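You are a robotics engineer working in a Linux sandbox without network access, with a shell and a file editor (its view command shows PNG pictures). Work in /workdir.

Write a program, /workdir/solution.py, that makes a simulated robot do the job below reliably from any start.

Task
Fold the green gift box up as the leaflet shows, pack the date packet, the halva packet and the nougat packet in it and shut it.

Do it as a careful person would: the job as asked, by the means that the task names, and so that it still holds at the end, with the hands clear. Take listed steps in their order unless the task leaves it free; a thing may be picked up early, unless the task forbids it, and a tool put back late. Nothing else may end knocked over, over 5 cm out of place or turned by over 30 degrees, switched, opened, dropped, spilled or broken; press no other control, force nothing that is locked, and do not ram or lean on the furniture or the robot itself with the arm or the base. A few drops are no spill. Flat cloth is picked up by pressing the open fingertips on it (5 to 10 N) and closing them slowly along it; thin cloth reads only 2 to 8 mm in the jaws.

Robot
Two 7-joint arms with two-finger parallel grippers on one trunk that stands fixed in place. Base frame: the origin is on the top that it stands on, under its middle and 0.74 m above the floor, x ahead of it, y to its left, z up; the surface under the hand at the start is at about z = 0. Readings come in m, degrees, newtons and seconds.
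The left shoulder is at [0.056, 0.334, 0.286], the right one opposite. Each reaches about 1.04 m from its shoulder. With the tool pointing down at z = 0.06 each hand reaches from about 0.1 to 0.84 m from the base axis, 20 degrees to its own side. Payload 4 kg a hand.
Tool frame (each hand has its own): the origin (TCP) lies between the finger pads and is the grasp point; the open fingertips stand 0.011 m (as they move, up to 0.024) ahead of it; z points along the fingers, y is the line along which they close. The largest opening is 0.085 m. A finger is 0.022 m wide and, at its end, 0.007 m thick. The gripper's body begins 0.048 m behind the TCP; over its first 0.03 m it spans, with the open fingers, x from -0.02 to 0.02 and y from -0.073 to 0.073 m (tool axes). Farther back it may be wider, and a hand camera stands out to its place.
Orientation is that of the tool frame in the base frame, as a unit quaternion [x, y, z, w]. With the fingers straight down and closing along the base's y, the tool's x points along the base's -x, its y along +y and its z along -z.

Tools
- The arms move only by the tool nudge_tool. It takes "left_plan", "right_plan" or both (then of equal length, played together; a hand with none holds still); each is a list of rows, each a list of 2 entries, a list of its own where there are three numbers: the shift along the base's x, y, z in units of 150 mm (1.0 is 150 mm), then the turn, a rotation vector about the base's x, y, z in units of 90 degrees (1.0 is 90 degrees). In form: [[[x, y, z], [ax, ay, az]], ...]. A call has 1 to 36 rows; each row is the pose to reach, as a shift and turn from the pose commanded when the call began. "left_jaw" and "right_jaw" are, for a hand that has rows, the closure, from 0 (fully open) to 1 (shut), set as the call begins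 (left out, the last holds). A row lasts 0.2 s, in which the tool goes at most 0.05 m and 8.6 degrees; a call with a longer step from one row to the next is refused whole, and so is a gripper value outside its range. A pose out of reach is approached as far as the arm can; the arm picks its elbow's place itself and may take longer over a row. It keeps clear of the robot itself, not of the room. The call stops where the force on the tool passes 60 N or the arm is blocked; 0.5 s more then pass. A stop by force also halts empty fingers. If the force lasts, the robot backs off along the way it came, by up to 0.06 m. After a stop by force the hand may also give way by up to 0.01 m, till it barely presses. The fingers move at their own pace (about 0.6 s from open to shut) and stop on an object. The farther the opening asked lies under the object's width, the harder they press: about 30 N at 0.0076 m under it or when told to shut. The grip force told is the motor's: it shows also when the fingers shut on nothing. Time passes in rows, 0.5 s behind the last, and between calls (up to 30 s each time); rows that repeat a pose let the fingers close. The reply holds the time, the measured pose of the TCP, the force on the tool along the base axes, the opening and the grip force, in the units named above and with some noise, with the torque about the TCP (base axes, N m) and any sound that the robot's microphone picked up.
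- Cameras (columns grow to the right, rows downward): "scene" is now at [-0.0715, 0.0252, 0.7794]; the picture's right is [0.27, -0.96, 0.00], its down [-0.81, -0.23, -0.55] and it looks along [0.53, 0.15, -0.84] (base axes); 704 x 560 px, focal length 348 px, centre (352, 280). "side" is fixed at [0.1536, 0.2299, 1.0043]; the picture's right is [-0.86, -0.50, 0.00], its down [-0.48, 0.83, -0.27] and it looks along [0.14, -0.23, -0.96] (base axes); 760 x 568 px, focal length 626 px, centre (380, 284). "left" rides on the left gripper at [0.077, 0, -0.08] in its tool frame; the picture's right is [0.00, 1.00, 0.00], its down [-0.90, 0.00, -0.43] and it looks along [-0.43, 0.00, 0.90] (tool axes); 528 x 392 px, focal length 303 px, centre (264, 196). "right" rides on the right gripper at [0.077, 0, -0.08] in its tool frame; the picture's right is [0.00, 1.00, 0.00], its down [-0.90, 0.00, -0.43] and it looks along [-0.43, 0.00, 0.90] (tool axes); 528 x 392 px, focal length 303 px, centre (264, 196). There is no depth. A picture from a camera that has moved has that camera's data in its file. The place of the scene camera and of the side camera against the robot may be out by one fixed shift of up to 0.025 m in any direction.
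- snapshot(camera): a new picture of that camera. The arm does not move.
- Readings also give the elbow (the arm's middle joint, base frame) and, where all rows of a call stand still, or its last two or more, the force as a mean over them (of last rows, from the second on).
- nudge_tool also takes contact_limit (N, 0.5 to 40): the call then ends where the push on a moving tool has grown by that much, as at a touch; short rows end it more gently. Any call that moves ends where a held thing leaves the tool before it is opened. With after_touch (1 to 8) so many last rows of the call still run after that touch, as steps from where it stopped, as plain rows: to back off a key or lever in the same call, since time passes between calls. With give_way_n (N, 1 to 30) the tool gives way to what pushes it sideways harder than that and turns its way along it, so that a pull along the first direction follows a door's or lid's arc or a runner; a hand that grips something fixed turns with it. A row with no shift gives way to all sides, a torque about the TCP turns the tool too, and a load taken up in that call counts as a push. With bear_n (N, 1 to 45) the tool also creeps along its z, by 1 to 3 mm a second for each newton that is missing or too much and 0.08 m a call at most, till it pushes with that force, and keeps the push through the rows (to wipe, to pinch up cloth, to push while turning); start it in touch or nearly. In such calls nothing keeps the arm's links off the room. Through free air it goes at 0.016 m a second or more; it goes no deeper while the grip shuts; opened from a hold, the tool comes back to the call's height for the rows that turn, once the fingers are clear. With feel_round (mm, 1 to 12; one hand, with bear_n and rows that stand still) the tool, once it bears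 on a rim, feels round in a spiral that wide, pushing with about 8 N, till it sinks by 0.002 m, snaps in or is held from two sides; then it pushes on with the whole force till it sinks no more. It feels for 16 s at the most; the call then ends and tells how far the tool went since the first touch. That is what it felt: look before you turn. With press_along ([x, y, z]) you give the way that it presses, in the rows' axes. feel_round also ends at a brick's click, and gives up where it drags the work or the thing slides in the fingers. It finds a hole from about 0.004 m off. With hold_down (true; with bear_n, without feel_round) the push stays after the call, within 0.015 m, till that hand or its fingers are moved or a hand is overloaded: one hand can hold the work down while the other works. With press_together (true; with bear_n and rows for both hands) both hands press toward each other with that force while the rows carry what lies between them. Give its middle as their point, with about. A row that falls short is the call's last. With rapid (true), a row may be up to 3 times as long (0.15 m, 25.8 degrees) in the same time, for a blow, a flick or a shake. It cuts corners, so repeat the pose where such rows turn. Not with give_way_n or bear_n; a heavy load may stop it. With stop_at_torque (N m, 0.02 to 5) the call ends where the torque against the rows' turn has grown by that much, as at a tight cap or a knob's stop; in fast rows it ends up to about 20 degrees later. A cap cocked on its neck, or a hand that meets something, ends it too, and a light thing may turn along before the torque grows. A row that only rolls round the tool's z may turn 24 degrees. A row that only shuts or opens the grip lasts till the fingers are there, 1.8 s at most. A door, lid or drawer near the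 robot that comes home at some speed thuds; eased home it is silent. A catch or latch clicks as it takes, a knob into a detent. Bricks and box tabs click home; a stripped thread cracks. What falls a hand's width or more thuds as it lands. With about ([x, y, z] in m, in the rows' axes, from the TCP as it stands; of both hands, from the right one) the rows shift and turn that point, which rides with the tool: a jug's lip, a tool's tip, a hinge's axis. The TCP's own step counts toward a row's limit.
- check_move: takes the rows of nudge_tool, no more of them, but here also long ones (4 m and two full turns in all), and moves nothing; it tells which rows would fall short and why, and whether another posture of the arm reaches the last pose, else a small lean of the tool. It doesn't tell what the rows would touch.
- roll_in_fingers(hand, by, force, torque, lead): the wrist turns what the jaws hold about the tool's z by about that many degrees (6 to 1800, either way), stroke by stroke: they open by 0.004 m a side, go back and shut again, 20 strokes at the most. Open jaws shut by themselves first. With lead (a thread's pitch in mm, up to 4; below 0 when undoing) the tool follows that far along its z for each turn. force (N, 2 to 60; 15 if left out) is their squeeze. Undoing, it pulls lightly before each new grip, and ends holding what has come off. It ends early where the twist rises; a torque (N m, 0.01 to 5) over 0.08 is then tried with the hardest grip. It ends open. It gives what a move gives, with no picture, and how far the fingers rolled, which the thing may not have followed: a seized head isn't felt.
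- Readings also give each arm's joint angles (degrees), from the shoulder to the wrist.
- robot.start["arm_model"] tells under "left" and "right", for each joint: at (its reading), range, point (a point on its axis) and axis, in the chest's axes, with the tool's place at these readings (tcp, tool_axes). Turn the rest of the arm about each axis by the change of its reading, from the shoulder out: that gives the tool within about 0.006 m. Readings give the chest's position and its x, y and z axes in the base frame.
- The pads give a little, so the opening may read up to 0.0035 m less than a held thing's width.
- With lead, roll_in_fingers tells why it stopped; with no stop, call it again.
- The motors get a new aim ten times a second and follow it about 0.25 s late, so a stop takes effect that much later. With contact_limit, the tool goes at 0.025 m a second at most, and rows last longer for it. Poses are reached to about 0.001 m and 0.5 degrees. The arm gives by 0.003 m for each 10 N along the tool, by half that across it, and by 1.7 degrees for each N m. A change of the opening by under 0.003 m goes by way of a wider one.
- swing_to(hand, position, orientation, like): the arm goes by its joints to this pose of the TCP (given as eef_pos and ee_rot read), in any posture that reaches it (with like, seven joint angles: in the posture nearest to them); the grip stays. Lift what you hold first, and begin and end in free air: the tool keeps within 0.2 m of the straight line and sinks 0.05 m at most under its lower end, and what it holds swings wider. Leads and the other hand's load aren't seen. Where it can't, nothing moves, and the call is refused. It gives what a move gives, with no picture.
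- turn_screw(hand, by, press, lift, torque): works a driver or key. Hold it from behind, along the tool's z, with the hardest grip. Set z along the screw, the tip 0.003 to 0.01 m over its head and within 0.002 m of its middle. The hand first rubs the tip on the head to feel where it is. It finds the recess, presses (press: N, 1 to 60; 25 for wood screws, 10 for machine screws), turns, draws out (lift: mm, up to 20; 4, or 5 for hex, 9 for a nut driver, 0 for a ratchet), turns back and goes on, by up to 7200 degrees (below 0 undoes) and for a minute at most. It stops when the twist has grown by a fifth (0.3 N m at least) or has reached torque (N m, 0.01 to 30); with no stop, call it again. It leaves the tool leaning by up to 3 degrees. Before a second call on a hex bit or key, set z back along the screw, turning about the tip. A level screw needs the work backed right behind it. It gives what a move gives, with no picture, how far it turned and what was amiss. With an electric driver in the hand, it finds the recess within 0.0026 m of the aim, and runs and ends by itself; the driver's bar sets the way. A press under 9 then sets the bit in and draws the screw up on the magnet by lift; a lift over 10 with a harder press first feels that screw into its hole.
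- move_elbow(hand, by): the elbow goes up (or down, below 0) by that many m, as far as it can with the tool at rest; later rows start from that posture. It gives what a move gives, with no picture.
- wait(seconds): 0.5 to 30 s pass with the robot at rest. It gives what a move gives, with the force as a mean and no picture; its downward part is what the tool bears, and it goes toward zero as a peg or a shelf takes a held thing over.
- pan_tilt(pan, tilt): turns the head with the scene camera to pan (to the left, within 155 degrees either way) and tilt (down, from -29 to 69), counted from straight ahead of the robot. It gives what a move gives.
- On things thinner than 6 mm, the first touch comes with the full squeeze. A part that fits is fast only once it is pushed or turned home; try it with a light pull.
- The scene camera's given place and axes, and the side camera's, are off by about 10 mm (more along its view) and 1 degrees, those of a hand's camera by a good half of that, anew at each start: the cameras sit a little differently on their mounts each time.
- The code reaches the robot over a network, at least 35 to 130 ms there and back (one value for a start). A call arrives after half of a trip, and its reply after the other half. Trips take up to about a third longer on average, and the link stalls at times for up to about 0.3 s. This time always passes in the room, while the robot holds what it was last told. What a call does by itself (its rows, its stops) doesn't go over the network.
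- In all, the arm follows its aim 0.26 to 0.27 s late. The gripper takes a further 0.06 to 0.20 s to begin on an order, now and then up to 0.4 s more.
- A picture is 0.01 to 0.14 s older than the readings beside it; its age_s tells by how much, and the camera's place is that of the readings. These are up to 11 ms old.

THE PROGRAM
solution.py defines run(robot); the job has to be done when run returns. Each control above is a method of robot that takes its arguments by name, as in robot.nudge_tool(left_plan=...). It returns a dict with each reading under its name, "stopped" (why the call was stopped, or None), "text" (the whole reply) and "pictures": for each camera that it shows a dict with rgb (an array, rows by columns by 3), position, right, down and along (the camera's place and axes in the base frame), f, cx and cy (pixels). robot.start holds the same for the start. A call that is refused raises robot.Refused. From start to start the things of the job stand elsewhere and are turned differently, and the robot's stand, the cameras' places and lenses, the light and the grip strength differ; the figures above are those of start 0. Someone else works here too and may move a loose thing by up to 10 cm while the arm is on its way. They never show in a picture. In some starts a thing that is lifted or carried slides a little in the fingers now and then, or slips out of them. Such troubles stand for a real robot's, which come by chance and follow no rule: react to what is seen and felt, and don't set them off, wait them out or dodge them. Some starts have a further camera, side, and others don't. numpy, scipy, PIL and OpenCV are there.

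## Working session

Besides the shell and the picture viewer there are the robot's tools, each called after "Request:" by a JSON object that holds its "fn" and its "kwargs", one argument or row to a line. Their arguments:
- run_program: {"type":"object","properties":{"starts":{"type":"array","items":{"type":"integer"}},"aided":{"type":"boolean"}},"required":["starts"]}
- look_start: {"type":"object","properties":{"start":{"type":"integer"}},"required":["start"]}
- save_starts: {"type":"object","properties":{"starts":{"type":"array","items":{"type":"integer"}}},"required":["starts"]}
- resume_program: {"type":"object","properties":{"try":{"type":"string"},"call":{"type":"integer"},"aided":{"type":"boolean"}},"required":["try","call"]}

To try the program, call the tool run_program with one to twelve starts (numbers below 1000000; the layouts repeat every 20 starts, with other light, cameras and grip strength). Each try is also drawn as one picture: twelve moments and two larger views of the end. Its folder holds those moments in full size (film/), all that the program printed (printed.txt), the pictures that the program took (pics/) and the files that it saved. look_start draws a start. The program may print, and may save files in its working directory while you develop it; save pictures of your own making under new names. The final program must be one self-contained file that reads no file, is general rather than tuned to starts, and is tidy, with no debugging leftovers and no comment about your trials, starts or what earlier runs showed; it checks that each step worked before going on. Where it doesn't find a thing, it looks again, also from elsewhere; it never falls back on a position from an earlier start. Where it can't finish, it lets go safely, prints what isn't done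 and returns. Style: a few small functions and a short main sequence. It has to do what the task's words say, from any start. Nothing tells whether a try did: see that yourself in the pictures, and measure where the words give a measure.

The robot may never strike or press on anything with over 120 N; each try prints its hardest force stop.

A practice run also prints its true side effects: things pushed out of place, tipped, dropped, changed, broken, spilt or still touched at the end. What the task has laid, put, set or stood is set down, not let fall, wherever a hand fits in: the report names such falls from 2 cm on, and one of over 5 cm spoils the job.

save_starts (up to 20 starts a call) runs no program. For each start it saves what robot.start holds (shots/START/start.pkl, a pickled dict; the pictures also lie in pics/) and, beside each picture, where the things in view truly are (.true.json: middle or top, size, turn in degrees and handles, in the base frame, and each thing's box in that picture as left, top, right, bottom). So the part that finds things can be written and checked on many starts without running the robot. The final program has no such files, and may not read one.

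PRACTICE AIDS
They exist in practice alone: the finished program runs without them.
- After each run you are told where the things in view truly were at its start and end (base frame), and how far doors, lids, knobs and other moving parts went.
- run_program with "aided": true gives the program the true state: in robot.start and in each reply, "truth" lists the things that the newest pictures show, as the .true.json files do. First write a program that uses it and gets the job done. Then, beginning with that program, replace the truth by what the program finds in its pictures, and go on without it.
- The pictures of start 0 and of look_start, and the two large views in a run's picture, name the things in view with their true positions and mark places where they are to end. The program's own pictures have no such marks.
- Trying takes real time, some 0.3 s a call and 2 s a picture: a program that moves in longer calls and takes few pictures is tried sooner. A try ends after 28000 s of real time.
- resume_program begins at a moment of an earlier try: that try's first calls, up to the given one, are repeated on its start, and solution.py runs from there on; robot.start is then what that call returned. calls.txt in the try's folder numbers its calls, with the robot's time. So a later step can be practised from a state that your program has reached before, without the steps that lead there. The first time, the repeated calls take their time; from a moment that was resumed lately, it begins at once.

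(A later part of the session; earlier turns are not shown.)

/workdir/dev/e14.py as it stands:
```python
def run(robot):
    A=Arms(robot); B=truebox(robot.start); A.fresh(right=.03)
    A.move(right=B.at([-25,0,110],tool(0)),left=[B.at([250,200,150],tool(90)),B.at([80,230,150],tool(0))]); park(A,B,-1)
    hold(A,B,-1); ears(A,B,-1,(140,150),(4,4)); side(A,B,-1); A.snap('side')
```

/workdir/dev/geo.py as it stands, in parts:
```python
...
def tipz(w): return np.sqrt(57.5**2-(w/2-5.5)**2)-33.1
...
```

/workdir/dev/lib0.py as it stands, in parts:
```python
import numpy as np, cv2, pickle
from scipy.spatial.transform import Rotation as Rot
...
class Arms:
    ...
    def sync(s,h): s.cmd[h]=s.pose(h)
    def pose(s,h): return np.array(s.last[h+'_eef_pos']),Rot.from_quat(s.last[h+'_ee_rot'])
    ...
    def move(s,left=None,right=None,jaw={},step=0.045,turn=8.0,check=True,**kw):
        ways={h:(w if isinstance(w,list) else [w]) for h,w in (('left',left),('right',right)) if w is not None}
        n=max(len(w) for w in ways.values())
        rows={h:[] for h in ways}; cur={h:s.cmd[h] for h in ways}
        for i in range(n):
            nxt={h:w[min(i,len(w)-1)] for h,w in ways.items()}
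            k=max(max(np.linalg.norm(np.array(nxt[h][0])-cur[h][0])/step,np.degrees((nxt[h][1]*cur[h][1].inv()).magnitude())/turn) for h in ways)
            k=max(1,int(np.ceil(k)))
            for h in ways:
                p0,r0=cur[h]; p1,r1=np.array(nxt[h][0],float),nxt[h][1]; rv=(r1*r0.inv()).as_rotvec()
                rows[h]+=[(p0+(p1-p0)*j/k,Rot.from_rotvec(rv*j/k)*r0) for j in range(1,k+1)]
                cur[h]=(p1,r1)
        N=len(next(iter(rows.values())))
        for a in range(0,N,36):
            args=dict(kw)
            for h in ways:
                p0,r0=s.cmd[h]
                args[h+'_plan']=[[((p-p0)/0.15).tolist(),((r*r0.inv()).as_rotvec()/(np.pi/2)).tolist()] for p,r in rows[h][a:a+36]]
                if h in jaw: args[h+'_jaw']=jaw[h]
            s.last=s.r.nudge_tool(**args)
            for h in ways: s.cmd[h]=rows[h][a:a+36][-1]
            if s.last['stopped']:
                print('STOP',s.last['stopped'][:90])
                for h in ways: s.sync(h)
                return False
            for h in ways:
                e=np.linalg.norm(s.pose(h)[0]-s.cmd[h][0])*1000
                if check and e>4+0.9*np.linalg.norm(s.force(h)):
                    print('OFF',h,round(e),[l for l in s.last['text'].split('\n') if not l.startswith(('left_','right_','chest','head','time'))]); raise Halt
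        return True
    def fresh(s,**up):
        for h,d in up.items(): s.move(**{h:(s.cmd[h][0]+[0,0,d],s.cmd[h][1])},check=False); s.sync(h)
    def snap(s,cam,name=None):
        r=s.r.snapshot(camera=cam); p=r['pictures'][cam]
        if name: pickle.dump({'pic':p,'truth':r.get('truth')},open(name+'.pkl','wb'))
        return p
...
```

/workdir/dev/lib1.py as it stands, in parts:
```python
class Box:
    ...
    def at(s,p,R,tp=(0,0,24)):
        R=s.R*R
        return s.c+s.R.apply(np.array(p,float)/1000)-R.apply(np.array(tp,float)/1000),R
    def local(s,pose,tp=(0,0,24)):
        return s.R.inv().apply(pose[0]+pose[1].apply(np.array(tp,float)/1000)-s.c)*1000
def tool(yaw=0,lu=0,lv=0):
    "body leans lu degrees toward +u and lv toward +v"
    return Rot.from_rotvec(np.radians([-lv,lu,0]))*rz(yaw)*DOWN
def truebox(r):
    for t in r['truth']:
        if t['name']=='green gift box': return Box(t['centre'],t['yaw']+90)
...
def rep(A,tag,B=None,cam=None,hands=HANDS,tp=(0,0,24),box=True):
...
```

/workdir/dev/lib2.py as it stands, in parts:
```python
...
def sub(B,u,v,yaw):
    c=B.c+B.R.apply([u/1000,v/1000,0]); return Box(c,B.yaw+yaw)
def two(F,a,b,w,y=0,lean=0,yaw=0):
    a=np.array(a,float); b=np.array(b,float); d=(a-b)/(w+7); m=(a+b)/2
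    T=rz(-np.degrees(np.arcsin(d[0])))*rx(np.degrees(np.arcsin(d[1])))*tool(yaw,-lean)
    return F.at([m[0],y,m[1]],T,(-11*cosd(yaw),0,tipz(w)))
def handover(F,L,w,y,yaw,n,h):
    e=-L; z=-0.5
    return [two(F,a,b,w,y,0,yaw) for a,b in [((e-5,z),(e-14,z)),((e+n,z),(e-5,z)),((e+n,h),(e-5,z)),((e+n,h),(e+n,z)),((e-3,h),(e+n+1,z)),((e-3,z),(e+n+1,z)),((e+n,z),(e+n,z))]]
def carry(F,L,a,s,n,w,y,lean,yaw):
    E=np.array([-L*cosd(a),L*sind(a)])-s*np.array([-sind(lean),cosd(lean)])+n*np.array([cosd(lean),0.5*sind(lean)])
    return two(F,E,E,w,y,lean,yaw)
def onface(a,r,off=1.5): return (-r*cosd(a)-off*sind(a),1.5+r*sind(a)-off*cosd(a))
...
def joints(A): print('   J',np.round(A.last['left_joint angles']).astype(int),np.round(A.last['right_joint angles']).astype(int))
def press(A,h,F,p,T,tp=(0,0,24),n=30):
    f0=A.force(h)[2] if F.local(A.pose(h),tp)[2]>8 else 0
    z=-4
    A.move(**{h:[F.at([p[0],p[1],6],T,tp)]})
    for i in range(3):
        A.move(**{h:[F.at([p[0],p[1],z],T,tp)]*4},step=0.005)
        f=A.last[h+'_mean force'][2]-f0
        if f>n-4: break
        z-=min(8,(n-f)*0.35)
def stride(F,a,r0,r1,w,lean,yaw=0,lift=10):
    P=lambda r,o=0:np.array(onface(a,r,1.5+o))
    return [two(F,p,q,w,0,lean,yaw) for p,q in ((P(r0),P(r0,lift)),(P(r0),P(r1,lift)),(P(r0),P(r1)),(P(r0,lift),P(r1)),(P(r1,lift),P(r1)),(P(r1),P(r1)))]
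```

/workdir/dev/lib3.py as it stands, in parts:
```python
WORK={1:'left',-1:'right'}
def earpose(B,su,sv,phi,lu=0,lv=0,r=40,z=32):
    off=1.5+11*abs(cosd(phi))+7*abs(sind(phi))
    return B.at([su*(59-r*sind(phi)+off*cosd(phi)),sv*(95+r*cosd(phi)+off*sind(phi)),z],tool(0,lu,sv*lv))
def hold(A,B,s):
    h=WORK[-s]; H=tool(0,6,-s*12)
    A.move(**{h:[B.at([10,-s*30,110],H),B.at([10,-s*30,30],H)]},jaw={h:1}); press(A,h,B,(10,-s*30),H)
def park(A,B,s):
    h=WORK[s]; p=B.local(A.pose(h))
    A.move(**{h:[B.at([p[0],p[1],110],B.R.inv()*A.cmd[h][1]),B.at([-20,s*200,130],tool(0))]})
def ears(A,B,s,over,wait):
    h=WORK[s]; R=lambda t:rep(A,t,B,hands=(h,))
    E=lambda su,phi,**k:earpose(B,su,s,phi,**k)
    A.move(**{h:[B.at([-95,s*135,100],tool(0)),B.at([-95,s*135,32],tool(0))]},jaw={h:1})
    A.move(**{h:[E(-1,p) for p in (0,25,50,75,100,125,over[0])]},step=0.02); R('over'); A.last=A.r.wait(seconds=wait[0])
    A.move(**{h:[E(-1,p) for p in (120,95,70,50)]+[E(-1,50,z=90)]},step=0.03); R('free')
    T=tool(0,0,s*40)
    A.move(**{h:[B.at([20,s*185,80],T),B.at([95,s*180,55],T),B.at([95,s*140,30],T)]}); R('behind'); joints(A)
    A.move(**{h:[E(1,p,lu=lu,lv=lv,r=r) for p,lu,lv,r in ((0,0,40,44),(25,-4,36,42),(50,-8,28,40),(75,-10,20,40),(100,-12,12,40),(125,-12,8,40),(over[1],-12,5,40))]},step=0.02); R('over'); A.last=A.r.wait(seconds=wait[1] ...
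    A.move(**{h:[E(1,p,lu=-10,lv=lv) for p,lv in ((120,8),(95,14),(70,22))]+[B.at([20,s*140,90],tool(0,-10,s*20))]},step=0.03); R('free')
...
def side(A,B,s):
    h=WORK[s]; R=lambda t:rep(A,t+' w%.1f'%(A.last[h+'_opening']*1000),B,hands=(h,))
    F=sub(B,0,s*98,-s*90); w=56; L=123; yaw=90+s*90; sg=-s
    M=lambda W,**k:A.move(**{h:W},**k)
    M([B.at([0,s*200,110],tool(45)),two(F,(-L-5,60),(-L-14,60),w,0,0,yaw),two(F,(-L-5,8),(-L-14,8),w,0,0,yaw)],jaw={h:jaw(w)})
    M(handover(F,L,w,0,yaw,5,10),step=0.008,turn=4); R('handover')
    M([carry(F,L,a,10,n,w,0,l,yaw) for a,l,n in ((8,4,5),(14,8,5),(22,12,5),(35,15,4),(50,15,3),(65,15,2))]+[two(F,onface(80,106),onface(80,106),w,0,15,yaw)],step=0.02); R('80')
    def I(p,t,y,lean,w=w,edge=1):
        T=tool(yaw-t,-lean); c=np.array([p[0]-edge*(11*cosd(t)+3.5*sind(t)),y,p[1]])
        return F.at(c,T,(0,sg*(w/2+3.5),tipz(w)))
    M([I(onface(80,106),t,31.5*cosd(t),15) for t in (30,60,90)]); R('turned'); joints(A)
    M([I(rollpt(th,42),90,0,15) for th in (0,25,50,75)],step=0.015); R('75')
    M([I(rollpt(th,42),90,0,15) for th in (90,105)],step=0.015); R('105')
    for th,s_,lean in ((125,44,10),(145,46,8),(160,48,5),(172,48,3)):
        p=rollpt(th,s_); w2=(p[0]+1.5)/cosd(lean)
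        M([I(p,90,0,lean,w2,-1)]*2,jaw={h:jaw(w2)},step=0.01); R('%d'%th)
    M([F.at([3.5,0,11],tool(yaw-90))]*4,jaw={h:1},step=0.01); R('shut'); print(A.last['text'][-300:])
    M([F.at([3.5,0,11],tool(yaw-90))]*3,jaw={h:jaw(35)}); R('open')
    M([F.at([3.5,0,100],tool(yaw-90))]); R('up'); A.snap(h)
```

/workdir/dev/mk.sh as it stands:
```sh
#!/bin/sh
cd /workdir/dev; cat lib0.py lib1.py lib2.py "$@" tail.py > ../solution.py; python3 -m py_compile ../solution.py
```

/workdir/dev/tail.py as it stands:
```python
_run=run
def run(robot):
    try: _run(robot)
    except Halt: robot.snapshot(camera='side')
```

Request:
{"fn": "resume_program", "kwargs": {
  "try": "017_start0",
  "call": 36,
  "aided": true
}}

```text
start 0: the program ran to its end; ended at 108 s after 15 calls; force stops 0; side effects: gift box is still touched; gift box right front ear is still touched; picture: runs/021_start0/film.png
truly, at the start (base frame, m): green gift box middle [0.296, 0.107, 0.002], turned -93.0 degrees; date packet middle [0.484, 0.315, 0.011], turned 0.0 degrees; green gift box inside top [0.3, 0.107, 0.003], turned -93.0 degrees; halva packet middle [0.55, -0.092, 0.01], turned -25.0 degrees; nougat packet middle [0.166, -0.127, 0.01], turned -169.0 degrees; brass thumb nut middle [0.495, -0.205, 0.007], turned 0.0 degrees; green gift box right lid wing middle [0.466, -0.01, 0.002], turned to 0.0 degrees (shut 90.0, open 0.0); tea glass middle [0.42, -0.28, 0.038], turned 0.0 degrees; green gift box right back ear middle [0.376, -0.018, 0.002], turned to 0.0 degrees (shut 90.0, open 0.0); wooden handle bar middle [0.335, -0.2, 0.007], turned 0.0 degrees; tea glass middle [0.5, -0.285, 0.038], turned 0.0 degrees; green gift box right inner wall middle [0.286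, -0.084, 0.002], turned to 0.0 degrees (shut 90.0, open 0.0); green gift box right wall top middle [0.287, -0.053, 0.002], turned to 0.0 degrees (shut 90.0, open 0.0); green gift box left lid wing middle [0.477, 0.206, 0.002], turned to 0.0 degrees (shut 90.0, open 0.0); green gift box right outer wall middle [0.289, -0.02, 0.002], turned to -0.0 degrees (shut 90.0, open 0.0); green gift box left back ear middle [0.388, 0.223, 0.002], turned to 0.0 degrees (shut 90.0, open 0.0)
truly, at the end (base frame, m): green gift box middle [0.305, 0.112, 0.004], turned -89.0 degrees; date packet middle [0.484, 0.315, 0.011], turned 0.0 degrees; green gift box inside top [0.309, 0.113, 0.006], turned -89.0 degrees; halva packet middle [0.55, -0.092, 0.01], turned -25.0 degrees; nougat packet middle [0.166, -0.127, 0.01], turned -169.0 degrees; green gift box right front ear middle [0.27, -0.005, 0.031], turned to 33.2 degrees (shut 90.0, open 0.0); green gift box back wall middle [0.372, 0.115, 0.032], turned to 74.3 degrees (shut 90.0, open 0.0); green gift box right outer wall middle [0.309, -0.015, 0.004], turned to -7.2 degrees (shut 90.0, open 0.0); green gift box front wall middle [0.253, 0.112, 0.032], turned to 103.7 degrees (shut 90.0, open 0.0); green gift box right wall top middle [0.309, -0.047, 0.001], turned to 5.7 degrees (shut 90.0, open 0.0); green gift box left outer wall middle [0.302, 0.24, 0.002], turned to 2.1 degrees (shut 90.0, open 0.0); green gift box right inner wall middle [0.31, -0.079, 0.002], turned to -0.0 degrees (shut 90.0, open 0.0); green gift box left back ear middle [0.369, 0.236, 0.027], turned to -0.7 degrees (shut 90.0, open 0.0); green gift box left front ear middle [0.244, 0.232, 0.029], turned to -12.6 degrees (shut 90.0, open 0.0);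 green gift box right back ear middle [0.375, -0.006, 0.034], turned to -0.7 degrees (shut 90.0, open 0.0); green gift box left wall top middle [0.301, 0.272, 0.002], turned to -0.0 degrees (shut 90.0, open 0.0)
truly, parts that move: green gift box right lid wing turns from 90 (shut) to 0 (open) degrees: 0 at the start, 0 to 0 on the way, -0 at the end; green gift box right back ear turns from 90 (shut) to 0 (open) degrees: 0 at the start, -0.7 to 0 on the way, -0.7 at the end; green gift box right inner wall turns from 90 (shut) to 0 (open) degrees: 0 at the start, 0 to 0 on the way, -0 at the end; green gift box right wall top turns from 90 (shut) to 0 (open) degrees: 0 at the start, 0 to 5.7 on the way, 5.7 at the end; green gift box left lid wing turns from 90 (shut) to 0 (open) degrees: 0 at the start, 0 to 0 on the way, -0 at the end; green gift box right outer wall turns from 90 (shut) to 0 (open) degrees: -0 at the start, -7.2 to 0.1 on the way, -7.2 at the end; green gift box left back ear turns from 90 (shut) to 0 (open) degrees: 0 at the start, -0.7 to 0 on the way, -0.7 at the end; green gift box front wall turns from 90 (shut) to 0 (open) degrees: 86.8 at the start, 86.8 to 103.7 on the way, 103.7 at the end
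101 hold | bw=76 fw=87 l=-28 lfe=-13 rfe=-13 | box [0 0 2] 0 t0 l(9.8,31.0,3.3) F(-5.1,3.7,27.9) r(-22.5,-199.2,130.5) F(0.2,0.2,-0.0)
103 pre |  | box [0 0 2] 0 t0 l(9.9,30.9,3.3) F(-4.4,3.3,28.5) r(-97.4,-132.7,34.1) F(0.3,0.3,-1.2)
   J [ -6  43 -42 131  45  20 113] [ 51  32 -22 125  25  28  85]
104 0 | rfe=-1 | box [0 0 2] 0 t0 l(9.9,30.9,3.3) F(-5.2,3.5,28.7) r(-74.4,-134.2,34.5) F(-0.6,0.2,-0.1)
   J [ -6  43 -42 131  45  20 113] [ 46  32 -22 124  25  29  89]
105 25 | fw=94 rfe=18 | box [0 0 2] 0 t0 l(9.9,30.9,3.3) F(-4.2,3.0,27.9) r(-57.8,-136.3,34.9) F(-1.0,0.7,0.8)
   J [ -6  43 -42 131  45  20 113] [ 44  33 -23 123  25  29  91]
106 50 | rfe=31 | box [ 3 -1  2] 2 t0 l(12.4,30.9,3.3) F(-1.0,4.3,26.4) r(-42.1,-134.5,34.7) F(-6.5,-6.5,3.4)
   J [ -6  43 -42 131  45  20 113] [ 41  34 -24 121  25  31  94]
106 75 | fw=100 rfe=32 row=-4 rwt=4 | box [8 1 3] 4 t1 l(15.5,33.6,4.5) F(3.2,9.0,28.6) r(-31.3,-129.7,34.6) F(-11.1,-21.7,10.6)
   J [ -6  42 -41 131  45  20 113] [ 40  35 -24 118  25  34  95]
107 100 | fw=104 low=2 row=-7 rwt=6 | box [10  5  4] 4 t2 l(17.1,36.8,5.0) F(5.9,15.2,30.9) r(-26.7,-123.7,34.8) F(-10.7,-27.4,10.7)
   J [ -6  42 -41 131  45  20 112] [ 41  36 -24 114  24  38  95]
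```

```bash
cd /workdir/dev; python3 - <<'E'
s=open('lib3.py').read()
s=s.replace("""B.at([-95,s*135,32],tool(0))]""","""B.at([-95,s*135,12],tool(0,-6))]""")
s=s.replace("[E(-1,p) for p in (0,25,50,75,100,125,over[0])]","[E(-1,p,lu=lu,z=z) for p,lu,z in ((0,-6,14),(25,-6,18),(50,-6,24),(75,-3,30),(100,0,32),(125,0,32),(over[0],0,32))]")
s=s.replace("B.at([95,s*140,30],T)","B.at([95,s*142,22],T)")
s=s.replace("E(1,p,lu=lu,lv=lv,r=r) for p,lu,lv,r in ((0,0,40,44),(25,-4,36,42),(50,-8,28,40),(75,-10,20,40),(100,-12,12,40),(125,-12,8,40),(over[1],-12,5,40))","E(1,p,lu=lu,lv=lv,r=r,z=z) for p,lu,lv,r,z in ((0,0,40,46,22),(25,0,38,44,24),(50,0,30,42,27),(75,-5,20,40,30),(100,-12,12,40,32),(125,-12,8,40,32),(over[1],-12,5,40,32))")
s=s.replace("; print(A.last['text'][-300:])","")
open('lib3.py','w').write(s)
s=open('lib0.py').read()
s=s.replace("""                for h in ways: s.sync(h)
                return False""","""                for h in ways: s.sync(h)
                if 'contact_limit' in kw or not check: return False
                raise Halt""")
open('lib0.py','w').write(s)
E
./mk.sh lib3.py e14.py
```

```text
(no output)
```

Request:
{"fn": "resume_program", "kwargs": {
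  "try": "017_start0",
  "call": 36,
  "aided": true
}}

```text
start 0: the program ran to its end; ended at 149 s after 27 calls; force stops 0; side effects: gift box is still touched; gift box right side is still touched; gift box right inner is still touched; picture: runs/022_start0/film.png
truly, at the start (base frame, m): green gift box middle [0.296, 0.107, 0.002], turned -93.0 degrees; date packet middle [0.484, 0.315, 0.011], turned 0.0 degrees; green gift box inside top [0.3, 0.107, 0.003], turned -93.0 degrees; halva packet middle [0.55, -0.092, 0.01], turned -25.0 degrees; nougat packet middle [0.166, -0.127, 0.01], turned -169.0 degrees; brass thumb nut middle [0.495, -0.205, 0.007], turned 0.0 degrees; green gift box right lid wing middle [0.466, -0.01, 0.002], turned to 0.0 degrees (shut 90.0, open 0.0); tea glass middle [0.42, -0.28, 0.038], turned 0.0 degrees; green gift box right back ear middle [0.376, -0.018, 0.002], turned to 0.0 degrees (shut 90.0, open 0.0); wooden handle bar middle [0.335, -0.2, 0.007], turned 0.0 degrees; tea glass middle [0.5, -0.285, 0.038], turned 0.0 degrees; green gift box right inner wall middle [0.286, -0.084, 0.002], turned to 0.0 degrees (shut 90.0, open 0.0); green gift box right wall top middle [0.287, -0.053, 0.002], turned to 0.0 degrees (shut 90.0, open 0.0); green gift box left lid wing middle [0.477, 0.206, 0.002], turned to 0.0 degrees (shut 90.0, open 0.0); green gift box right outer wall middle [0.289, -0.02, 0.002], turned to -0.0 degrees (shut 90.0, open 0.0); green gift box left back ear middle [0.388, 0.223, 0.002], turned to 0.0 degrees (shut 90.0, open 0.0)
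truly, at the end (base frame, m): green gift box middle [0.295, 0.108, 0.002], turned -93.0 degrees; date packet middle [0.484, 0.315, 0.011], turned 0.0 degrees; green gift box inside top [0.299, 0.107, 0.003], turned -93.0 degrees; halva packet middle [0.55, -0.092, 0.01], turned -25.0 degrees; nougat packet middle [0.166, -0.127, 0.01], turned -169.0 degrees; green gift box right inner wall middle [0.291, 0.032, 0.046], turned to 106.6 degrees (shut 90.0, open 0.0); green gift box right wall top middle [0.29, 0.01, 0.063], turned to 28.2 degrees (shut 90.0, open 0.0); green gift box right outer wall middle [0.29, 0.009, 0.031], turned to 89.1 degrees (shut 90.0, open 0.0); green gift box right front ear middle [0.252, 0.015, 0.033], turned to 89.3 degrees (shut 90.0, open 0.0); green gift box right back ear middle [0.332, 0.01, 0.035], turned to 89.2 degrees (shut 90.0, open 0.0); green gift box back wall middle [0.362, 0.104, 0.03], turned to 74.1 degrees (shut 90.0, open 0.0); green gift box front wall middle [0.232, 0.111, 0.03], turned to 80.2 degrees (shut 90.0, open 0.0); green gift box left outer wall middle [0.302, 0.235, 0.002], turned to 0.1 degrees (shut 90.0, open 0.0); green gift box left back ear middle [0.369, 0.225, 0.028], turned to -0.6 degrees (shut 90.0, open 0.0); green gift box left front ear middle [0.233, 0.232, 0.028], turned to -12.5 degrees (shut 90.0, open 0.0); green gift box left wall top middle [0.304, 0.267, 0.002], turned to -0.0 degrees (shut 90.0, open 0.0)
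truly, parts that move: green gift box right lid wing turns from 90 (shut) to 0 (open) degrees: 0 at the start, 0 to 0 on the way, -0 at the end; green gift box right back ear turns from 90 (shut) to 0 (open) degrees: 0 at the start, -0.7 to 137.6 on the way, 89.2 at the end; green gift box right inner wall turns from 90 (shut) to 0 (open) degrees: 0 at the start, 0 to 110 on the way, 106.6 at the end; green gift box right wall top turns from 90 (shut) to 0 (open) degrees: 0 at the start, 0 to 53.2 on the way, 28.2 at the end; green gift box left lid wing turns from 90 (shut) to 0 (open) degrees: 0 at the start, 0 to 0 on the way, -0 at the end; green gift box right outer wall turns from 90 (shut) to 0 (open) degrees: -0 at the start, -0 to 91.5 on the way, 89.1 at the end; green gift box left back ear turns from 90 (shut) to 0 (open) degrees: 0 at the start, -0.7 to 0 on the way, -0.6 at the end; green gift box front wall turns from 90 (shut) to 0 (open) degrees: 86.8 at the start, 80.2 to 86.8 on the way, 80.2 at the end
105 over | bw=76 fw=85 l=-28 lfe=-13 rfe=139 | box [0 0 2] 0 t0 r(-23.3,-72.9,33.4) F(-0.1,-0.4,0.8)
112 free | fw=82 rfe=79 | box [0 0 2] 0 t0 r(-40.7,-130.4,92.3) F(0.5,0.2,-1.1)
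114 behind |  | box [0 0 2] 0 t0 r(94.6,-142.5,22.5) F(0.7,0.5,-0.5)
   J [ -6  43 -42 131  45  20 113] [-18  56 -46 130  33  -5 135]
118 over | rbe=138 | box [0 0 2] 0 t0 r(24.0,-66.4,34.3) F(-1.0,-0.5,0.4)
124 free | bw=73 rbe=79 | box [0 0 2] 0 t0 r(18.8,-139.4,92.3) F(0.1,0.1,0.6)
132 handover w56.3 | riw=5 rwt=5 | box [0 0 2] 0 t0 r(-2.3,-232.5,-3.4) F(-0.7,-10.4,0.7)
135 80 w56.3 | rbe=83 rfe=86 riw=7 row=73 rwt=9 | box [0 0 2] 0 t0 r(-2.0,-127.1,99.1) F(-0.1,-0.7,0.1)
138 turned w55.9 | bw=72 rbe=85 riw=5 row=78 rwt=7 | box [0 0 2] 0 t0 r(-1.6,-150.4,96.0) F(-0.1,-0.9,-1.0)
   J [ -6  43 -42 131  45  20 113] [  1  30 -56 128  38  26  94]
140 75 w56.3 | rbe=101 rfe=96 riw=14 row=91 rwt=53 | box [0 0 2] 0 t0 r(-1.8,-84.3,67.1) F(-0.6,-0.9,3.1)
141 105 w56.9 | riw=52 rwt=48 | box [0 0 2] 0 t0 r(-2.2,-82.2,45.8) F(2.1,0.1,4.0)
142 125 w47.4 | rbe=96 riw=84 rwt=34 | box [0 0 2] 0 t0 r(-2.4,-75.1,35.2) F(0.2,-1.6,5.7)
144 145 w42.0 | rbe=94 riw=101 rwt=27 | box [0 0 2] 0 t0 r(-2.6,-77.9,32.0) F(-2.0,-3.5,21.0)
145 160 w38.7 | rbe=90 rfe=90 riw=108 row=90 rwt=25 | box [0 0 2] 0 t0 r(-2.4,-80.4,31.1) F(-3.9,-4.2,35.4)
146 172 w38.1 |  | box [0 0 2] 0 t0 r(-2.4,-81.2,30.8) F(-3.2,4.1,33.5)
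147 shut w36.4 | bw=73 riw=110 rwt=28 | box [0 0 2] 0 t0 r(-2.2,-82.0,30.1) F(-4.2,5.5,34.0)
OFF right 24 ["right joints allow a turn about the tool's z of: [350.0, -110.0]"]
```

```bash
cd /workdir/dev; cat > lib4.py <<'E'
def crease(A,h,F,lean,goal,r=45,w=85):
    Q=lambda a:two(F,onface(a,r),onface(a,r),w,0,lean)
    A.move(**{h:[Q(a) for a in (110,130,goal)]},step=0.02); c=goal
    for i in range(5):
        x,_,z=F.local(A.pose(h),(-11,0,tipz(w))); a=np.degrees(np.arctan2(z-1.5,-x))+2
        if a>goal-1: break
        c=min(c+(goal-a)*1.4+1,195); A.move(**{h:[Q(c)]*2},step=0.01)
    rep(A,'over %.0f c%.0f'%(a,c),F,hands=(h,)); A.last=A.r.wait(seconds=10); rep(A,'held',F,hands=(h,))
    A.move(**{h:[two(F,onface(a,r),onface(a,r),w,0,l) for a,l in ((150,lean),(130,lean),(110,lean+5),(90,lean+10),(70,lean+20))]},step=0.03)
def front(A,B):
    F=sub(B,-59,0,0); w=85; L=57.5; H=tool(180,12,0)
    A.move(left=[B.at([25,50,200],tool(90)),B.at([22,0,60],H)],right=two(F,(-L-25,60),(-L-25,60),w),jaw={'left':1,'right':0})
    A.move(right=two(F,(-L-5,8),(-L-14,8),w))
    press(A,'left',B,(22,0),H)
    W=handover(F,L,w,0,0,6,7)+[carry(F,L,a,6+max(0,a-35)*.4,n,w,0,l,0) for a,l,n in((12,4,7),(18,8,7),(25,12,6),(35,15,5),(45,15,4),(55,15,3))]
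    A.move(right=W+[two(F,onface(a,45),onface(a,45),w,0,20) for a in (75,92)],step=0.008,turn=4)
    crease(A,'right',F,20,149); A.move(right=two(F,(-35,90),(-35,90),w)); rep(A,'front',B,hands=())
def back(A,B):
    F=sub(B,59,0,180); w=85; L=223.5; H=tool(0)
    A.move(left=[B.at([22,0,110],tool(180,12,0)),B.at([100,60,130],tool(180)),B.at([200,60,130],tool(90)),two(F,(-L-5,100),(-L-14,100),w,0,0,180)])
    A.move(right=[B.at([-28,0,100],H),B.at([-28,0,30],H)],left=two(F,(-L-5,8),(-L-14,8),w,0,0,180),jaw={'left':0,'right':1})
    press(A,'right',B,(-28,0),H)
    A.move(left=handover(F,L,w,0,180,4,14),step=0.008,turn=4)
    A.move(left=[carry(F,L,a,14,n,w,0,l,180) for a,l,n in ((7,4,3),(12,8,3),(18,12,3),(25,15,3),(35,15,2),(45,15,2),(55,15,1),(68,18,1))],step=0.025)
    E=onface(75,L-25)
    A.move(left=[two(F,E,E,0,0,20,180)],jaw={'left':1})
    A.move(left=[F.at([E[0]-10,0,E[1]+3],tool(y,-20)) for y in (240,300,360)])
    Q=lambda a,r,w=85:two(F,onface(a,r),onface(a,r),w,0,25)
    A.move(left=Q(88,L-36,0)); A.move(left=[Q(88,L-36)]*3,jaw={'left':0})
    A.move(left=stride(F,88,L-36,155,w,25)+[Q(90,76)]+stride(F,90,76,45,w,25),step=0.025); rep(A,'stride',B,hands=())
    crease(A,'left',F,25,150)
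    A.move(left=[F.at([-80,0,40],tool(0,-45)),F.at([-200,0,140],tool(0,-25))]); rep(A,'back',B,hands=())
    A.move(right=B.at([-28,0,110],tool(0)),left=[B.at([250,200,150],tool(90)),B.at([80,230,150],tool(0))]); park(A,B,-1)
def ears(A,B,s,over=(146,150),wait=(3,3)):
    h=WORK[s]; R=lambda t:rep(A,t,B,hands=(h,))
    E=lambda su,phi,**k:earpose(B,su,s,phi,**k)
    A.move(**{h:[E(-1,-50,z=100),E(-1,-50,z=12,lu=-6)]},jaw={h:1})
    A.move(**{h:[E(-1,p,lu=lu,z=z) for p,lu,z in ((-25,-6,12),(0,-6,12),(25,-6,14),(50,-6,17),(75,-3,20),(100,0,23),(125,3,23),(over[0],5,23))]},step=0.02); R('over'); A.last=A.r.wait(seconds=wait[0])
    A.move(**{h:[E(-1,p,z=23) for p in (120,95,70,50)]+[E(-1,50,z=90)]},step=0.03); R('free')
    T=tool(0,0,s*40)
    A.move(**{h:[B.at([20,s*185,80],T),B.at([108,s*175,50],T),B.at([108,s*132,20],T)]}); R('behind')
    A.move(**{h:[E(1,p,lu=lu,lv=lv,r=r,z=z) for p,lu,lv,r,z in ((-20,0,40,47,20),(0,0,40,46,20),(25,0,38,44,20),(50,0,30,42,22),(75,-5,20,40,23),(100,-12,12,40,23),(125,-12,8,40,23),(over[1],-12,5,40,23))]},step=0.02); R('over'); A.last=A.r.wait(seconds=wait[1])
    A.move(**{h:[E(1,p,lu=-10,lv=lv,z=23) for p,lv in ((120,8),(95,14),(70,22))]+[B.at([20,s*140,90],tool(0,-10,s*20))]},step=0.03); R('free')
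E
cat > e16.py <<'E'
def run(robot):
    A=Arms(robot); B=truebox(robot.start)
    front(A,B); back(A,B)
    hold(A,B,-1); ears(A,B,-1); side(A,B,-1); A.snap('side')
E
./mk.sh lib3.py lib4.py e16.py
```

```text
(no output)
```

Request:
{"fn": "run_program", "kwargs": {
  "starts": [0],
  "aided": true
}}

```text
start 0: the program ran to its end; ended at 57 s after 22 calls; force stops 0; side effects: gift box is still touched; gift box flap is still touched; picture: runs/023_start0/film.png
truly, at the start (base frame, m): green gift box middle [0.296, 0.107, 0.002], turned -93.0 degrees; date packet middle [0.484, 0.315, 0.011], turned 0.0 degrees; green gift box inside top [0.3, 0.107, 0.003], turned -93.0 degrees; halva packet middle [0.55, -0.092, 0.01], turned -25.0 degrees; nougat packet middle [0.166, -0.127, 0.01], turned -169.0 degrees; brass thumb nut middle [0.495, -0.205, 0.007], turned 0.0 degrees; green gift box right lid wing middle [0.466, -0.01, 0.002], turned to 0.0 degrees (shut 90.0, open 0.0); tea glass middle [0.42, -0.28, 0.038], turned 0.0 degrees; green gift box right back ear middle [0.376, -0.018, 0.002], turned to 0.0 degrees (shut 90.0, open 0.0); wooden handle bar middle [0.335, -0.2, 0.007], turned 0.0 degrees; tea glass middle [0.5, -0.285, 0.038], turned 0.0 degrees; green gift box right inner wall middle [0.286, -0.084, 0.002], turned to 0.0 degrees (shut 90.0, open 0.0); green gift box right wall top middle [0.287, -0.053, 0.002], turned to 0.0 degrees (shut 90.0, open 0.0); green gift box left lid wing middle [0.477, 0.206, 0.002], turned to 0.0 degrees (shut 90.0, open 0.0); green gift box right outer wall middle [0.289, -0.02, 0.002], turned to -0.0 degrees (shut 90.0, open 0.0); green gift box left back ear middle [0.388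, 0.223, 0.002], turned to 0.0 degrees (shut 90.0, open 0.0)
truly, at the end (base frame, m): green gift box middle [0.296, 0.107, 0.003], turned -93.0 degrees; date packet middle [0.484, 0.315, 0.011], turned 0.0 degrees; halva packet middle [0.55, -0.092, 0.01], turned -25.0 degrees; nougat packet middle [0.166, -0.127, 0.01], turned -169.0 degrees; green gift box tuck flap middle [0.408, 0.102, 0.194], turned to 2.3 degrees (shut 90.0, open 0.0); green gift box front wall middle [0.237, 0.11, 0.03], turned to 89.9 degrees (shut 90.0, open 0.0); green gift box back wall middle [0.368, 0.104, 0.031], turned to 61.8 degrees (shut 90.0, open 0.0); green gift box lid middle [0.393, 0.103, 0.113], turned to 15.3 degrees (shut 90.0, open 0.0); green gift box left front ear middle [0.232, 0.23, 0.029], turned to -23.8 degrees (shut 90.0, open 0.0); green gift box right front ear middle [0.22, -0.008, 0.029], turned to -23.8 degrees (shut 90.0, open 0.0); green gift box left outer wall middle [0.303, 0.235, 0.003], turned to 0.0 degrees (shut 90.0, open 0.0); green gift box right outer wall middle [0.29, -0.02, 0.003], turned to 0.5 degrees (shut 90.0, open 0.0); green gift box right lid wing middle [0.388, -0.005, 0.114], turned to -0.0 degrees (shut 90.0, open 0.0); green gift box left lid wing middle [0.398, 0.211, 0.114], turned to -0.0 degrees (shut 90.0, open 0.0); green gift box left back ear middle [0.374, 0.225, 0.03], turned to 0.0 degrees (shut 90.0, open 0.0); green gift box right back ear middle [0.362, -0.017, 0.03], turned to 0.0 degrees (shut 90.0, open 0.0)
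truly, parts that move: green gift box right lid wing turns from 90 (shut) to 0 (open) degrees: 0 at the start, 0 to 0 on the way, -0 at the end; green gift box right back ear turns from 90 (shut) to 0 (open) degrees: 0 at the start, 0 to 0 on the way, 0 at the end; green gift box right inner wall turns from 90 (shut) to 0 (open) degrees: 0 at the start, 0 to 0 on the way, 0 at the end; green gift box right wall top turns from 90 (shut) to 0 (open) degrees: 0 at the start, 0 to 0 on the way, -0 at the end; green gift box left lid wing turns from 90 (shut) to 0 (open) degrees: 0 at the start, 0 to 0 on the way, -0 at the end; green gift box right outer wall turns from 90 (shut) to 0 (open) degrees: -0 at the start, -0 to 0.6 on the way, 0.5 at the end; green gift box left back ear turns from 90 (shut) to 0 (open) degrees: 0 at the start, 0 to 0 on the way, 0 at the end; green gift box front wall turns from 90 (shut) to 0 (open) degrees: 0 at the start, 0 to 151.7 on the way, 89.9 at the end
19 over 149 c161 | fw=146 lfe=-24 rfe=-24 | box [61 -1  2] 0 t0 r(31.6,1.7,9.9) F(-7.3,-5.5,14.9)
29 held | fw=152 lfe=-48 rfe=-48 | box [61 -1  2] 0 t0 r(33.9,1.9,6.7) F(-4.8,-2.0,10.5)
33 front | fw=90 lfe=-24 rfe=-24 | box [ 2 -1  2] 0 t0
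STOP stopped in row 3 (left hand): the held thing left the tool; the commanded pose is now the
```

```bash
cd /workdir/runs/023_start0; head -8 printed.txt
```

```text
19 over 149 c161 | fw=146 lfe=-24 rfe=-24 | box [61 -1  2] 0 t0 r(31.6,1.7,9.9) F(-7.3,-5.5,14.9)
29 held | fw=152 lfe=-48 rfe=-48 | box [61 -1  2] 0 t0 r(33.9,1.9,6.7) F(-4.8,-2.0,10.5)
33 front | fw=90 lfe=-24 rfe=-24 | box [ 2 -1  2] 0 t0
STOP stopped in row 3 (left hand): the held thing left the tool; the commanded pose is now the 
```

```bash
cd /workdir/dev; python3 - <<'E'
s=open('lib2.py').read()
a=s.index('def press('); b=s.index('def stride')
s=s[:a]+'''SHUT=0.95
def press(A,h,F,p,T,tp=(0,0,24),n=30):
    A.move(**{h:[F.at([p[0],p[1],5],T,tp)]})
    A.move(**{h:[F.at([p[0],p[1],5],T,tp)]*6},bear_n=n,hold_down=True,check=False); rep(A,'press',F,hands=(h,))
'''+s[b:]
open('lib2.py','w').write(s)
s=open('lib4.py').read()
s=s.replace("'left':1","'left':SHUT").replace("'right':1","'right':SHUT").replace("{h:1}","{h:SHUT}")
s=s.replace("    A.move(left=[B.at([22,0,110]","    A.fresh(left=.03); A.move(left=[B.at([22,0,110]").replace("    A.move(right=B.at([-28,0,110]","    A.fresh(right=.03); A.move(right=B.at([-28,0,110]")
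open('lib4.py','w').write(s)
s=open('lib3.py').read()
s=s.replace("H)]},jaw={h:1})","H)]},jaw={h:SHUT})")
open('lib3.py','w').write(s)
E
./mk.sh lib3.py lib4.py e16.py
```

```text
(no output)
```

Request:
{"fn": "run_program", "kwargs": {
  "starts": [0],
  "aided": true
}}

```text
start 0: the program ran to its end; ended at 54 s after 20 calls; force stops 0; side effects: gift box is still touched; gift box flap is still touched; picture: runs/024_start0/film.png
truly, at the start (base frame, m): green gift box middle [0.296, 0.107, 0.002], turned -93.0 degrees; date packet middle [0.484, 0.315, 0.011], turned 0.0 degrees; green gift box inside top [0.3, 0.107, 0.003], turned -93.0 degrees; halva packet middle [0.55, -0.092, 0.01], turned -25.0 degrees; nougat packet middle [0.166, -0.127, 0.01], turned -169.0 degrees; brass thumb nut middle [0.495, -0.205, 0.007], turned 0.0 degrees; green gift box right lid wing middle [0.466, -0.01, 0.002], turned to 0.0 degrees (shut 90.0, open 0.0); tea glass middle [0.42, -0.28, 0.038], turned 0.0 degrees; green gift box right back ear middle [0.376, -0.018, 0.002], turned to 0.0 degrees (shut 90.0, open 0.0); wooden handle bar middle [0.335, -0.2, 0.007], turned 0.0 degrees; tea glass middle [0.5, -0.285, 0.038], turned 0.0 degrees; green gift box right inner wall middle [0.286, -0.084, 0.002], turned to 0.0 degrees (shut 90.0, open 0.0); green gift box right wall top middle [0.287, -0.053, 0.002], turned to 0.0 degrees (shut 90.0, open 0.0); green gift box left lid wing middle [0.477, 0.206, 0.002], turned to 0.0 degrees (shut 90.0, open 0.0); green gift box right outer wall middle [0.289, -0.02, 0.002], turned to -0.0 degrees (shut 90.0, open 0.0); green gift box left back ear middle [0.388, 0.223, 0.002], turned to 0.0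 degrees (shut 90.0, open 0.0)
truly, at the end (base frame, m): green gift box middle [0.296, 0.107, 0.002], turned -93.0 degrees; date packet middle [0.484, 0.315, 0.011], turned 0.0 degrees; green gift box inside top [0.3, 0.107, 0.003], turned -93.0 degrees; halva packet middle [0.55, -0.092, 0.01], turned -25.0 degrees; nougat packet middle [0.166, -0.127, 0.01], turned -169.0 degrees; green gift box tuck flap middle [0.405, 0.102, 0.192], turned to 2.5 degrees (shut 90.0, open 0.0); green gift box front wall middle [0.238, 0.11, 0.03], turned to 92.8 degrees (shut 90.0, open 0.0); green gift box back wall middle [0.366, 0.104, 0.029], turned to 67.9 degrees (shut 90.0, open 0.0); green gift box lid middle [0.389, 0.103, 0.111], turned to 9.8 degrees (shut 90.0, open 0.0); green gift box right front ear middle [0.218, -0.006, 0.03], turned to -34.2 degrees (shut 90.0, open 0.0); green gift box left front ear middle [0.229, 0.227, 0.03], turned to -34.2 degrees (shut 90.0, open 0.0); green gift box right outer wall middle [0.29, -0.02, 0.002], turned to 0.0 degrees (shut 90.0, open 0.0); green gift box left outer wall middle [0.302, 0.235, 0.002], turned to 0.0 degrees (shut 90.0, open 0.0); green gift box right lid wing middle [0.384, -0.005, 0.113], turned to 0.0 degrees (shut 90.0, open 0.0); green gift box right back ear middle [0.359, -0.017, 0.027], turned to 0.0 degrees (shut 90.0, open 0.0); green gift box left lid wing middle [0.394, 0.211, 0.113], turned to 0.0 degrees (shut 90.0, open 0.0)
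truly, parts that move: green gift box right lid wing turns from 90 (shut) to 0 (open) degrees: 0 at the start, 0 to 0 on the way, 0 at the end; green gift box right back ear turns from 90 (shut) to 0 (open) degrees: 0 at the start, 0 to 0 on the way, 0 at the end; green gift box right inner wall turns from 90 (shut) to 0 (open) degrees: 0 at the start, 0 to 0 on the way, 0 at the end; green gift box right wall top turns from 90 (shut) to 0 (open) degrees: 0 at the start, 0 to 0 on the way, -0 at the end; green gift box left lid wing turns from 90 (shut) to 0 (open) degrees: 0 at the start, 0 to 0 on the way, 0 at the end; green gift box right outer wall turns from 90 (shut) to 0 (open) degrees: -0 at the start, -0 to -0 on the way, 0 at the end; green gift box left back ear turns from 90 (shut) to 0 (open) degrees: 0 at the start, 0 to 0 on the way, 0 at the end; green gift box front wall turns from 90 (shut) to 0 (open) degrees: 0 at the start, 0 to 156.2 on the way, 92.8 at the end
9 press |  | box [0 0 2] 0 t0 l(23.8,-0.4,4.4) F(-0.7,2.9,24.7)
18 over 149 c161 | fw=148 lfe=-29 rfe=-29 | box [59 -1  2] 0 t0 r(32.0,1.1,9.5) F(-8.5,-4.4,16.7)
28 held | fw=156 lfe=-63 rfe=-63 | box [60 -1  2] 0 t0 r(35.0,1.1,4.2) F(-4.2,-1.2,8.6)
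32 front | fw=93 lfe=-34 rfe=-34 | box [ 1 -1  2] 0 t0
STOP stopped in row 1 (left hand): the held thing left the tool; the commanded pose is now the 
44 press |  | box [0 0 2] 0 t0 r(-26.8,-1.8,2.4) F(-1.8,-5.9,22.8)
STOP stopped in row 3 (left hand): the held thing left the tool; the commanded pose is now the
```

```bash
cd /workdir/runs/024_start0; head -10 printed.txt
```

```text
9 press |  | box [0 0 2] 0 t0 l(23.8,-0.4,4.4) F(-0.7,2.9,24.7)
18 over 149 c161 | fw=148 lfe=-29 rfe=-29 | box [59 -1  2] 0 t0 r(32.0,1.1,9.5) F(-8.5,-4.4,16.7)
28 held | fw=156 lfe=-63 rfe=-63 | box [60 -1  2] 0 t0 r(35.0,1.1,4.2) F(-4.2,-1.2,8.6)
32 front | fw=93 lfe=-34 rfe=-34 | box [ 1 -1  2] 0 t0
STOP stopped in row 1 (left hand): the held thing left the tool; the commanded pose is now the 
44 press |  | box [0 0 2] 0 t0 r(-26.8,-1.8,2.4) F(-1.8,-5.9,22.8)
STOP stopped in row 3 (left hand): the held thing left the tool; the commanded pose is now the 
```

```bash
cd /workdir/dev; python3 - <<'E'
s=open('lib0.py').read()
s=s.replace("""                print('STOP',s.last['stopped'][:90])
                for h in ways: s.sync(h)
""","""                why=s.last['stopped']
                for h in ways: s.sync(h)
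                if 'held thing left' in why and check:
                    k=a+int(re.search(r'row (\\d+)',why).group(1))-1; print('(left row %d)'%k)
                    return s.move(**{h:rows[h][k:] for h in ways},**kw)
                print('STOP',why[:90])
""").replace("import numpy as np,","import re, numpy as np,")
open('lib0.py','w').write(s)
s=open('lib4.py').read()
s=s.replace("F,20,149)","F,20,147)").replace("F,25,150)","F,25,149)")
open('lib4.py','w').write(s)
E
./mk.sh lib3.py lib4.py e16.py
```

```text
(no output)
```

Request:
{"fn": "run_program", "kwargs": {
  "starts": [0],
  "aided": true
}}

```text
start 0: the program ran to its end; ended at 149 s after 59 calls; force stops 0; side effects: gift box is still touched; picture: runs/025_start0/film.png
truly, at the start (base frame, m): green gift box middle [0.296, 0.107, 0.002], turned -93.0 degrees; date packet middle [0.484, 0.315, 0.011], turned 0.0 degrees; green gift box inside top [0.3, 0.107, 0.003], turned -93.0 degrees; halva packet middle [0.55, -0.092, 0.01], turned -25.0 degrees; nougat packet middle [0.166, -0.127, 0.01], turned -169.0 degrees; brass thumb nut middle [0.495, -0.205, 0.007], turned 0.0 degrees; green gift box right lid wing middle [0.466, -0.01, 0.002], turned to 0.0 degrees (shut 90.0, open 0.0); tea glass middle [0.42, -0.28, 0.038], turned 0.0 degrees; green gift box right back ear middle [0.376, -0.018, 0.002], turned to 0.0 degrees (shut 90.0, open 0.0); wooden handle bar middle [0.335, -0.2, 0.007], turned 0.0 degrees; tea glass middle [0.5, -0.285, 0.038], turned 0.0 degrees; green gift box right inner wall middle [0.286, -0.084, 0.002], turned to 0.0 degrees (shut 90.0, open 0.0); green gift box right wall top middle [0.287, -0.053, 0.002], turned to 0.0 degrees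 (shut 90.0, open 0.0); green gift box left lid wing middle [0.477, 0.206, 0.002], turned to 0.0 degrees (shut 90.0, open 0.0); green gift box right outer wall middle [0.289, -0.02, 0.002], turned to -0.0 degrees (shut 90.0, open 0.0); green gift box left back ear middle [0.388, 0.223, 0.002], turned to 0.0 degrees (shut 90.0, open 0.0)
truly, at the end (base frame, m): green gift box middle [0.296, 0.107, 0.002], turned -93.0 degrees; date packet middle [0.484, 0.315, 0.011], turned 0.0 degrees; green gift box inside top [0.3, 0.107, 0.003], turned -93.0 degrees; halva packet middle [0.55, -0.092, 0.01], turned -25.0 degrees; nougat packet middle [0.166, -0.127, 0.01], turned -169.0 degrees; green gift box back wall middle [0.358, 0.103, 0.031], turned to 83.8 degrees (shut 90.0, open 0.0); green gift box right inner wall middle [0.29, -0.001, 0.065], turned to 59.6 degrees (shut 90.0, open 0.0); green gift box front wall middle [0.234, 0.11, 0.03], turned to 84.1 degrees (shut 90.0, open 0.0); green gift box right wall top middle [0.289, -0.027, 0.05], turned to 46.5 degrees (shut 90.0, open 0.0); green gift box left outer wall middle [0.303, 0.234, 0.002], turned to 0.1 degrees (shut 90.0, open 0.0); green gift box right front ear middle [0.255, 0.01, 0.032], turned to 82.1 degrees (shut 90.0, open 0.0); green gift box right outer wall middle [0.29, -0.01, 0.024], turned to 51.1 degrees (shut 90.0, open 0.0); green gift box left back ear middle [0.375, 0.221, 0.028], turned to -24.8 degrees (shut 90.0, open 0.0); green gift box right lid wing middle [0.395, -0.007, 0.102], turned to -0.0 degrees (shut 90.0, open 0.0); green gift box left front ear middle [0.23, 0.229, 0.028], turned to -24.1 degrees (shut 90.0, open 0.0); green gift box lid middle [0.4, 0.101, 0.101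], turned to -36.6 degrees (shut 90.0, open 0.0)
truly, parts that move: green gift box right lid wing turns from 90 (shut) to 0 (open) degrees: 0 at the start, 0 to 0 on the way, -0 at the end; green gift box right back ear turns from 90 (shut) to 0 (open) degrees: 0 at the start, -49.2 to 145.2 on the way, 83.4 at the end; green gift box right inner wall turns from 90 (shut) to 0 (open) degrees: 0 at the start, 0 to 110.8 on the way, 59.6 at the end; green gift box right wall top turns from 90 (shut) to 0 (open) degrees: 0 at the start, 0 to 84.9 on the way, 46.5 at the end; green gift box left lid wing turns from 90 (shut) to 0 (open) degrees: 0 at the start, 0 to 0 on the way, 0 at the end; green gift box right outer wall turns from 90 (shut) to 0 (open) degrees: -0 at the start, -0 to 90.6 on the way, 51.1 at the end; green gift box left back ear turns from 90 (shut) to 0 (open) degrees: 0 at the start, -49.2 to 0 on the way, -24.8 at the end; green gift box front wall turns from 90 (shut) to 0 (open) degrees: 0 at the start, 0 to 151.6 on the way, 84.1 at the end
24.1,-0.5,4.4) F(-0.6,2.5,24.9)
18 over 148 c158 | fw=146 lfe=-25 rfe=-25 | box [59  0  2] 0 t0 r(31.3,1.1,10.6) F(-8.5,-4.3,15.0)
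28 held | fw=152 lfe=-47 rfe=-47 | box [59  0  2] 0 t0 r(33.4,0.8,7.5) F(-5.4,-1.5,9.3)
32 front | fw=90 lfe=-24 rfe=-24 | box [0 0 2] 0 t0
STOP stopped in row 1 (left hand): the held thing left the tool; the commanded pose is now the 
44 press |  | box [0 1 2] 0 t0 r(-27.4,-0.6,2.4) F(-2.0,-5.4,23.2)
(left row 2)
66 stride | bw=87 l=4 | box [0 2 2] 0 t0
70 over 150 c175 | bw=147 l=-66 lbe=-27 rbe=-27 | box [59 -2  2] -180 t0 l(31.0,0.9,7.1) F(-11.4,-1.4,34.1)
81 held | bw=152 l=-73 lbe=-49 rbe=-49 | box [60 -3  2] -180 t0 l(33.3,0.8,3.8) F(-10.0,-2.2,30.0)
(left row 3)
85 back | bw=84 l=-37 lbe=-25 rbe=-25 | box [-1  3  2] 0 t0
STOP stopped in row 1 (right hand): the held thing left the tool; the commanded pose is now the
99 press |  | box [-1  2  2] 0 t0 l(10.0,31.1,3.2) F(-2.3,8.0,25.7)
103 over | fw=87 rfe=145 | box [-1  1  2] 0 t0 r(-24.5,-69.2,21.8) F(1.1,0.1,0.0)
109 free | fw=85 rfe=82 | box [-1  1  2] 0 t0 r(-37.6,-131.0,89.6) F(0.5,0.2,-0.4)
112 behind |  | box [0 1 2] 0 t0 r(109.0,-131.3,19.7) F(-0.1,-0.3,1.1)
115 over | bw=82 rbe=145 | box [0 1 2] 0 t0 r(25.2,-67.4,21.6) F(0.0,-0.8,-0.6)
122 free | rbe=83 | box [0 1 2] 0 t0 r(18.3,-140.1,88.6) F(1.0,0.1,-0.8)
130 handover w56.1 | riw=5 rwt=5 | box [0 0 2] 0 t0 r(-0.3,-231.8,-4.1) F(-0.2,-11.2,5.9)
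133 80 w56.1 | bw=80 rbe=85 rfe=86 riw=7 row=72 rwt=11 | box [0 0 2] 0 t0 r(-0.2,-127.4,98.0) F(1.0,-1.1,1.5)
136 turned w55.6 | riw=5 row=76 rwt=8 | box [0 0 2] 0 t0 r(0.3,-150.7,92.5) F(0.2,-1.2,0.4)
   J [ -4  42 -39 132  43  17 115] [  0  31 -56 128  39  26  93]
138 75 w55.6 | rbe=93 rfe=92 riw=14 row=91 rwt=56 | box [0 0 2] 0 t0 r(0.0,-83.8,65.5) F(-0.3,-1.6,1.2)
140 105 w56.2 | rfe=90 riw=25 rwt=77 | box [0 0 2] 0 t0 r(0.1,-82.1,42.7) F(1.8,-0.2,1.9)
141 125 w46.7 | bw=83 rbe=95 riw=40 rwt=80 | box [0 0 2] 0 t0 r(0.5,-75.7,31.7) F(1.8,-1.1,2.8)
142 145 w37.7 | riw=59 rwt=82 | box [0 0 2] 0 t0 r(-0.3,-80.4,21.2) F(1.0,-2.7,4.4)
143 160 w28.4 | rbe=93 riw=72 rwt=85 | box [0 0 2] 0 t0 r(0.1,-85.2,14.9) F(-0.9,-1.8,3.0)
144 172 w21.2 | rbe=89 riw=81 row=89 | box [0 0 2] 0 t0 r(0.0,-89.3,14.1) F(-0.3,-2.8,5.7)
146 shut w9.5 | riw=111 rwt=69 | box [0 0 2] 0 t0 r(0.2,-95.0,13.3) F(-0.6,-4.6,9.9)
148 open w35.5 | riw=94 | box [0 0 2] 0 t0 r(-0.0,-94.8,13.5) F(0.1,0.7,0.2)
149 up w35.1 | rbe=83 rfe=82 riw=60 row=51 rwt=46 | box [0 0 2] 0 t0 r(0.2,-92.1,100.3) F(0.5,0.5,-0.1)
```

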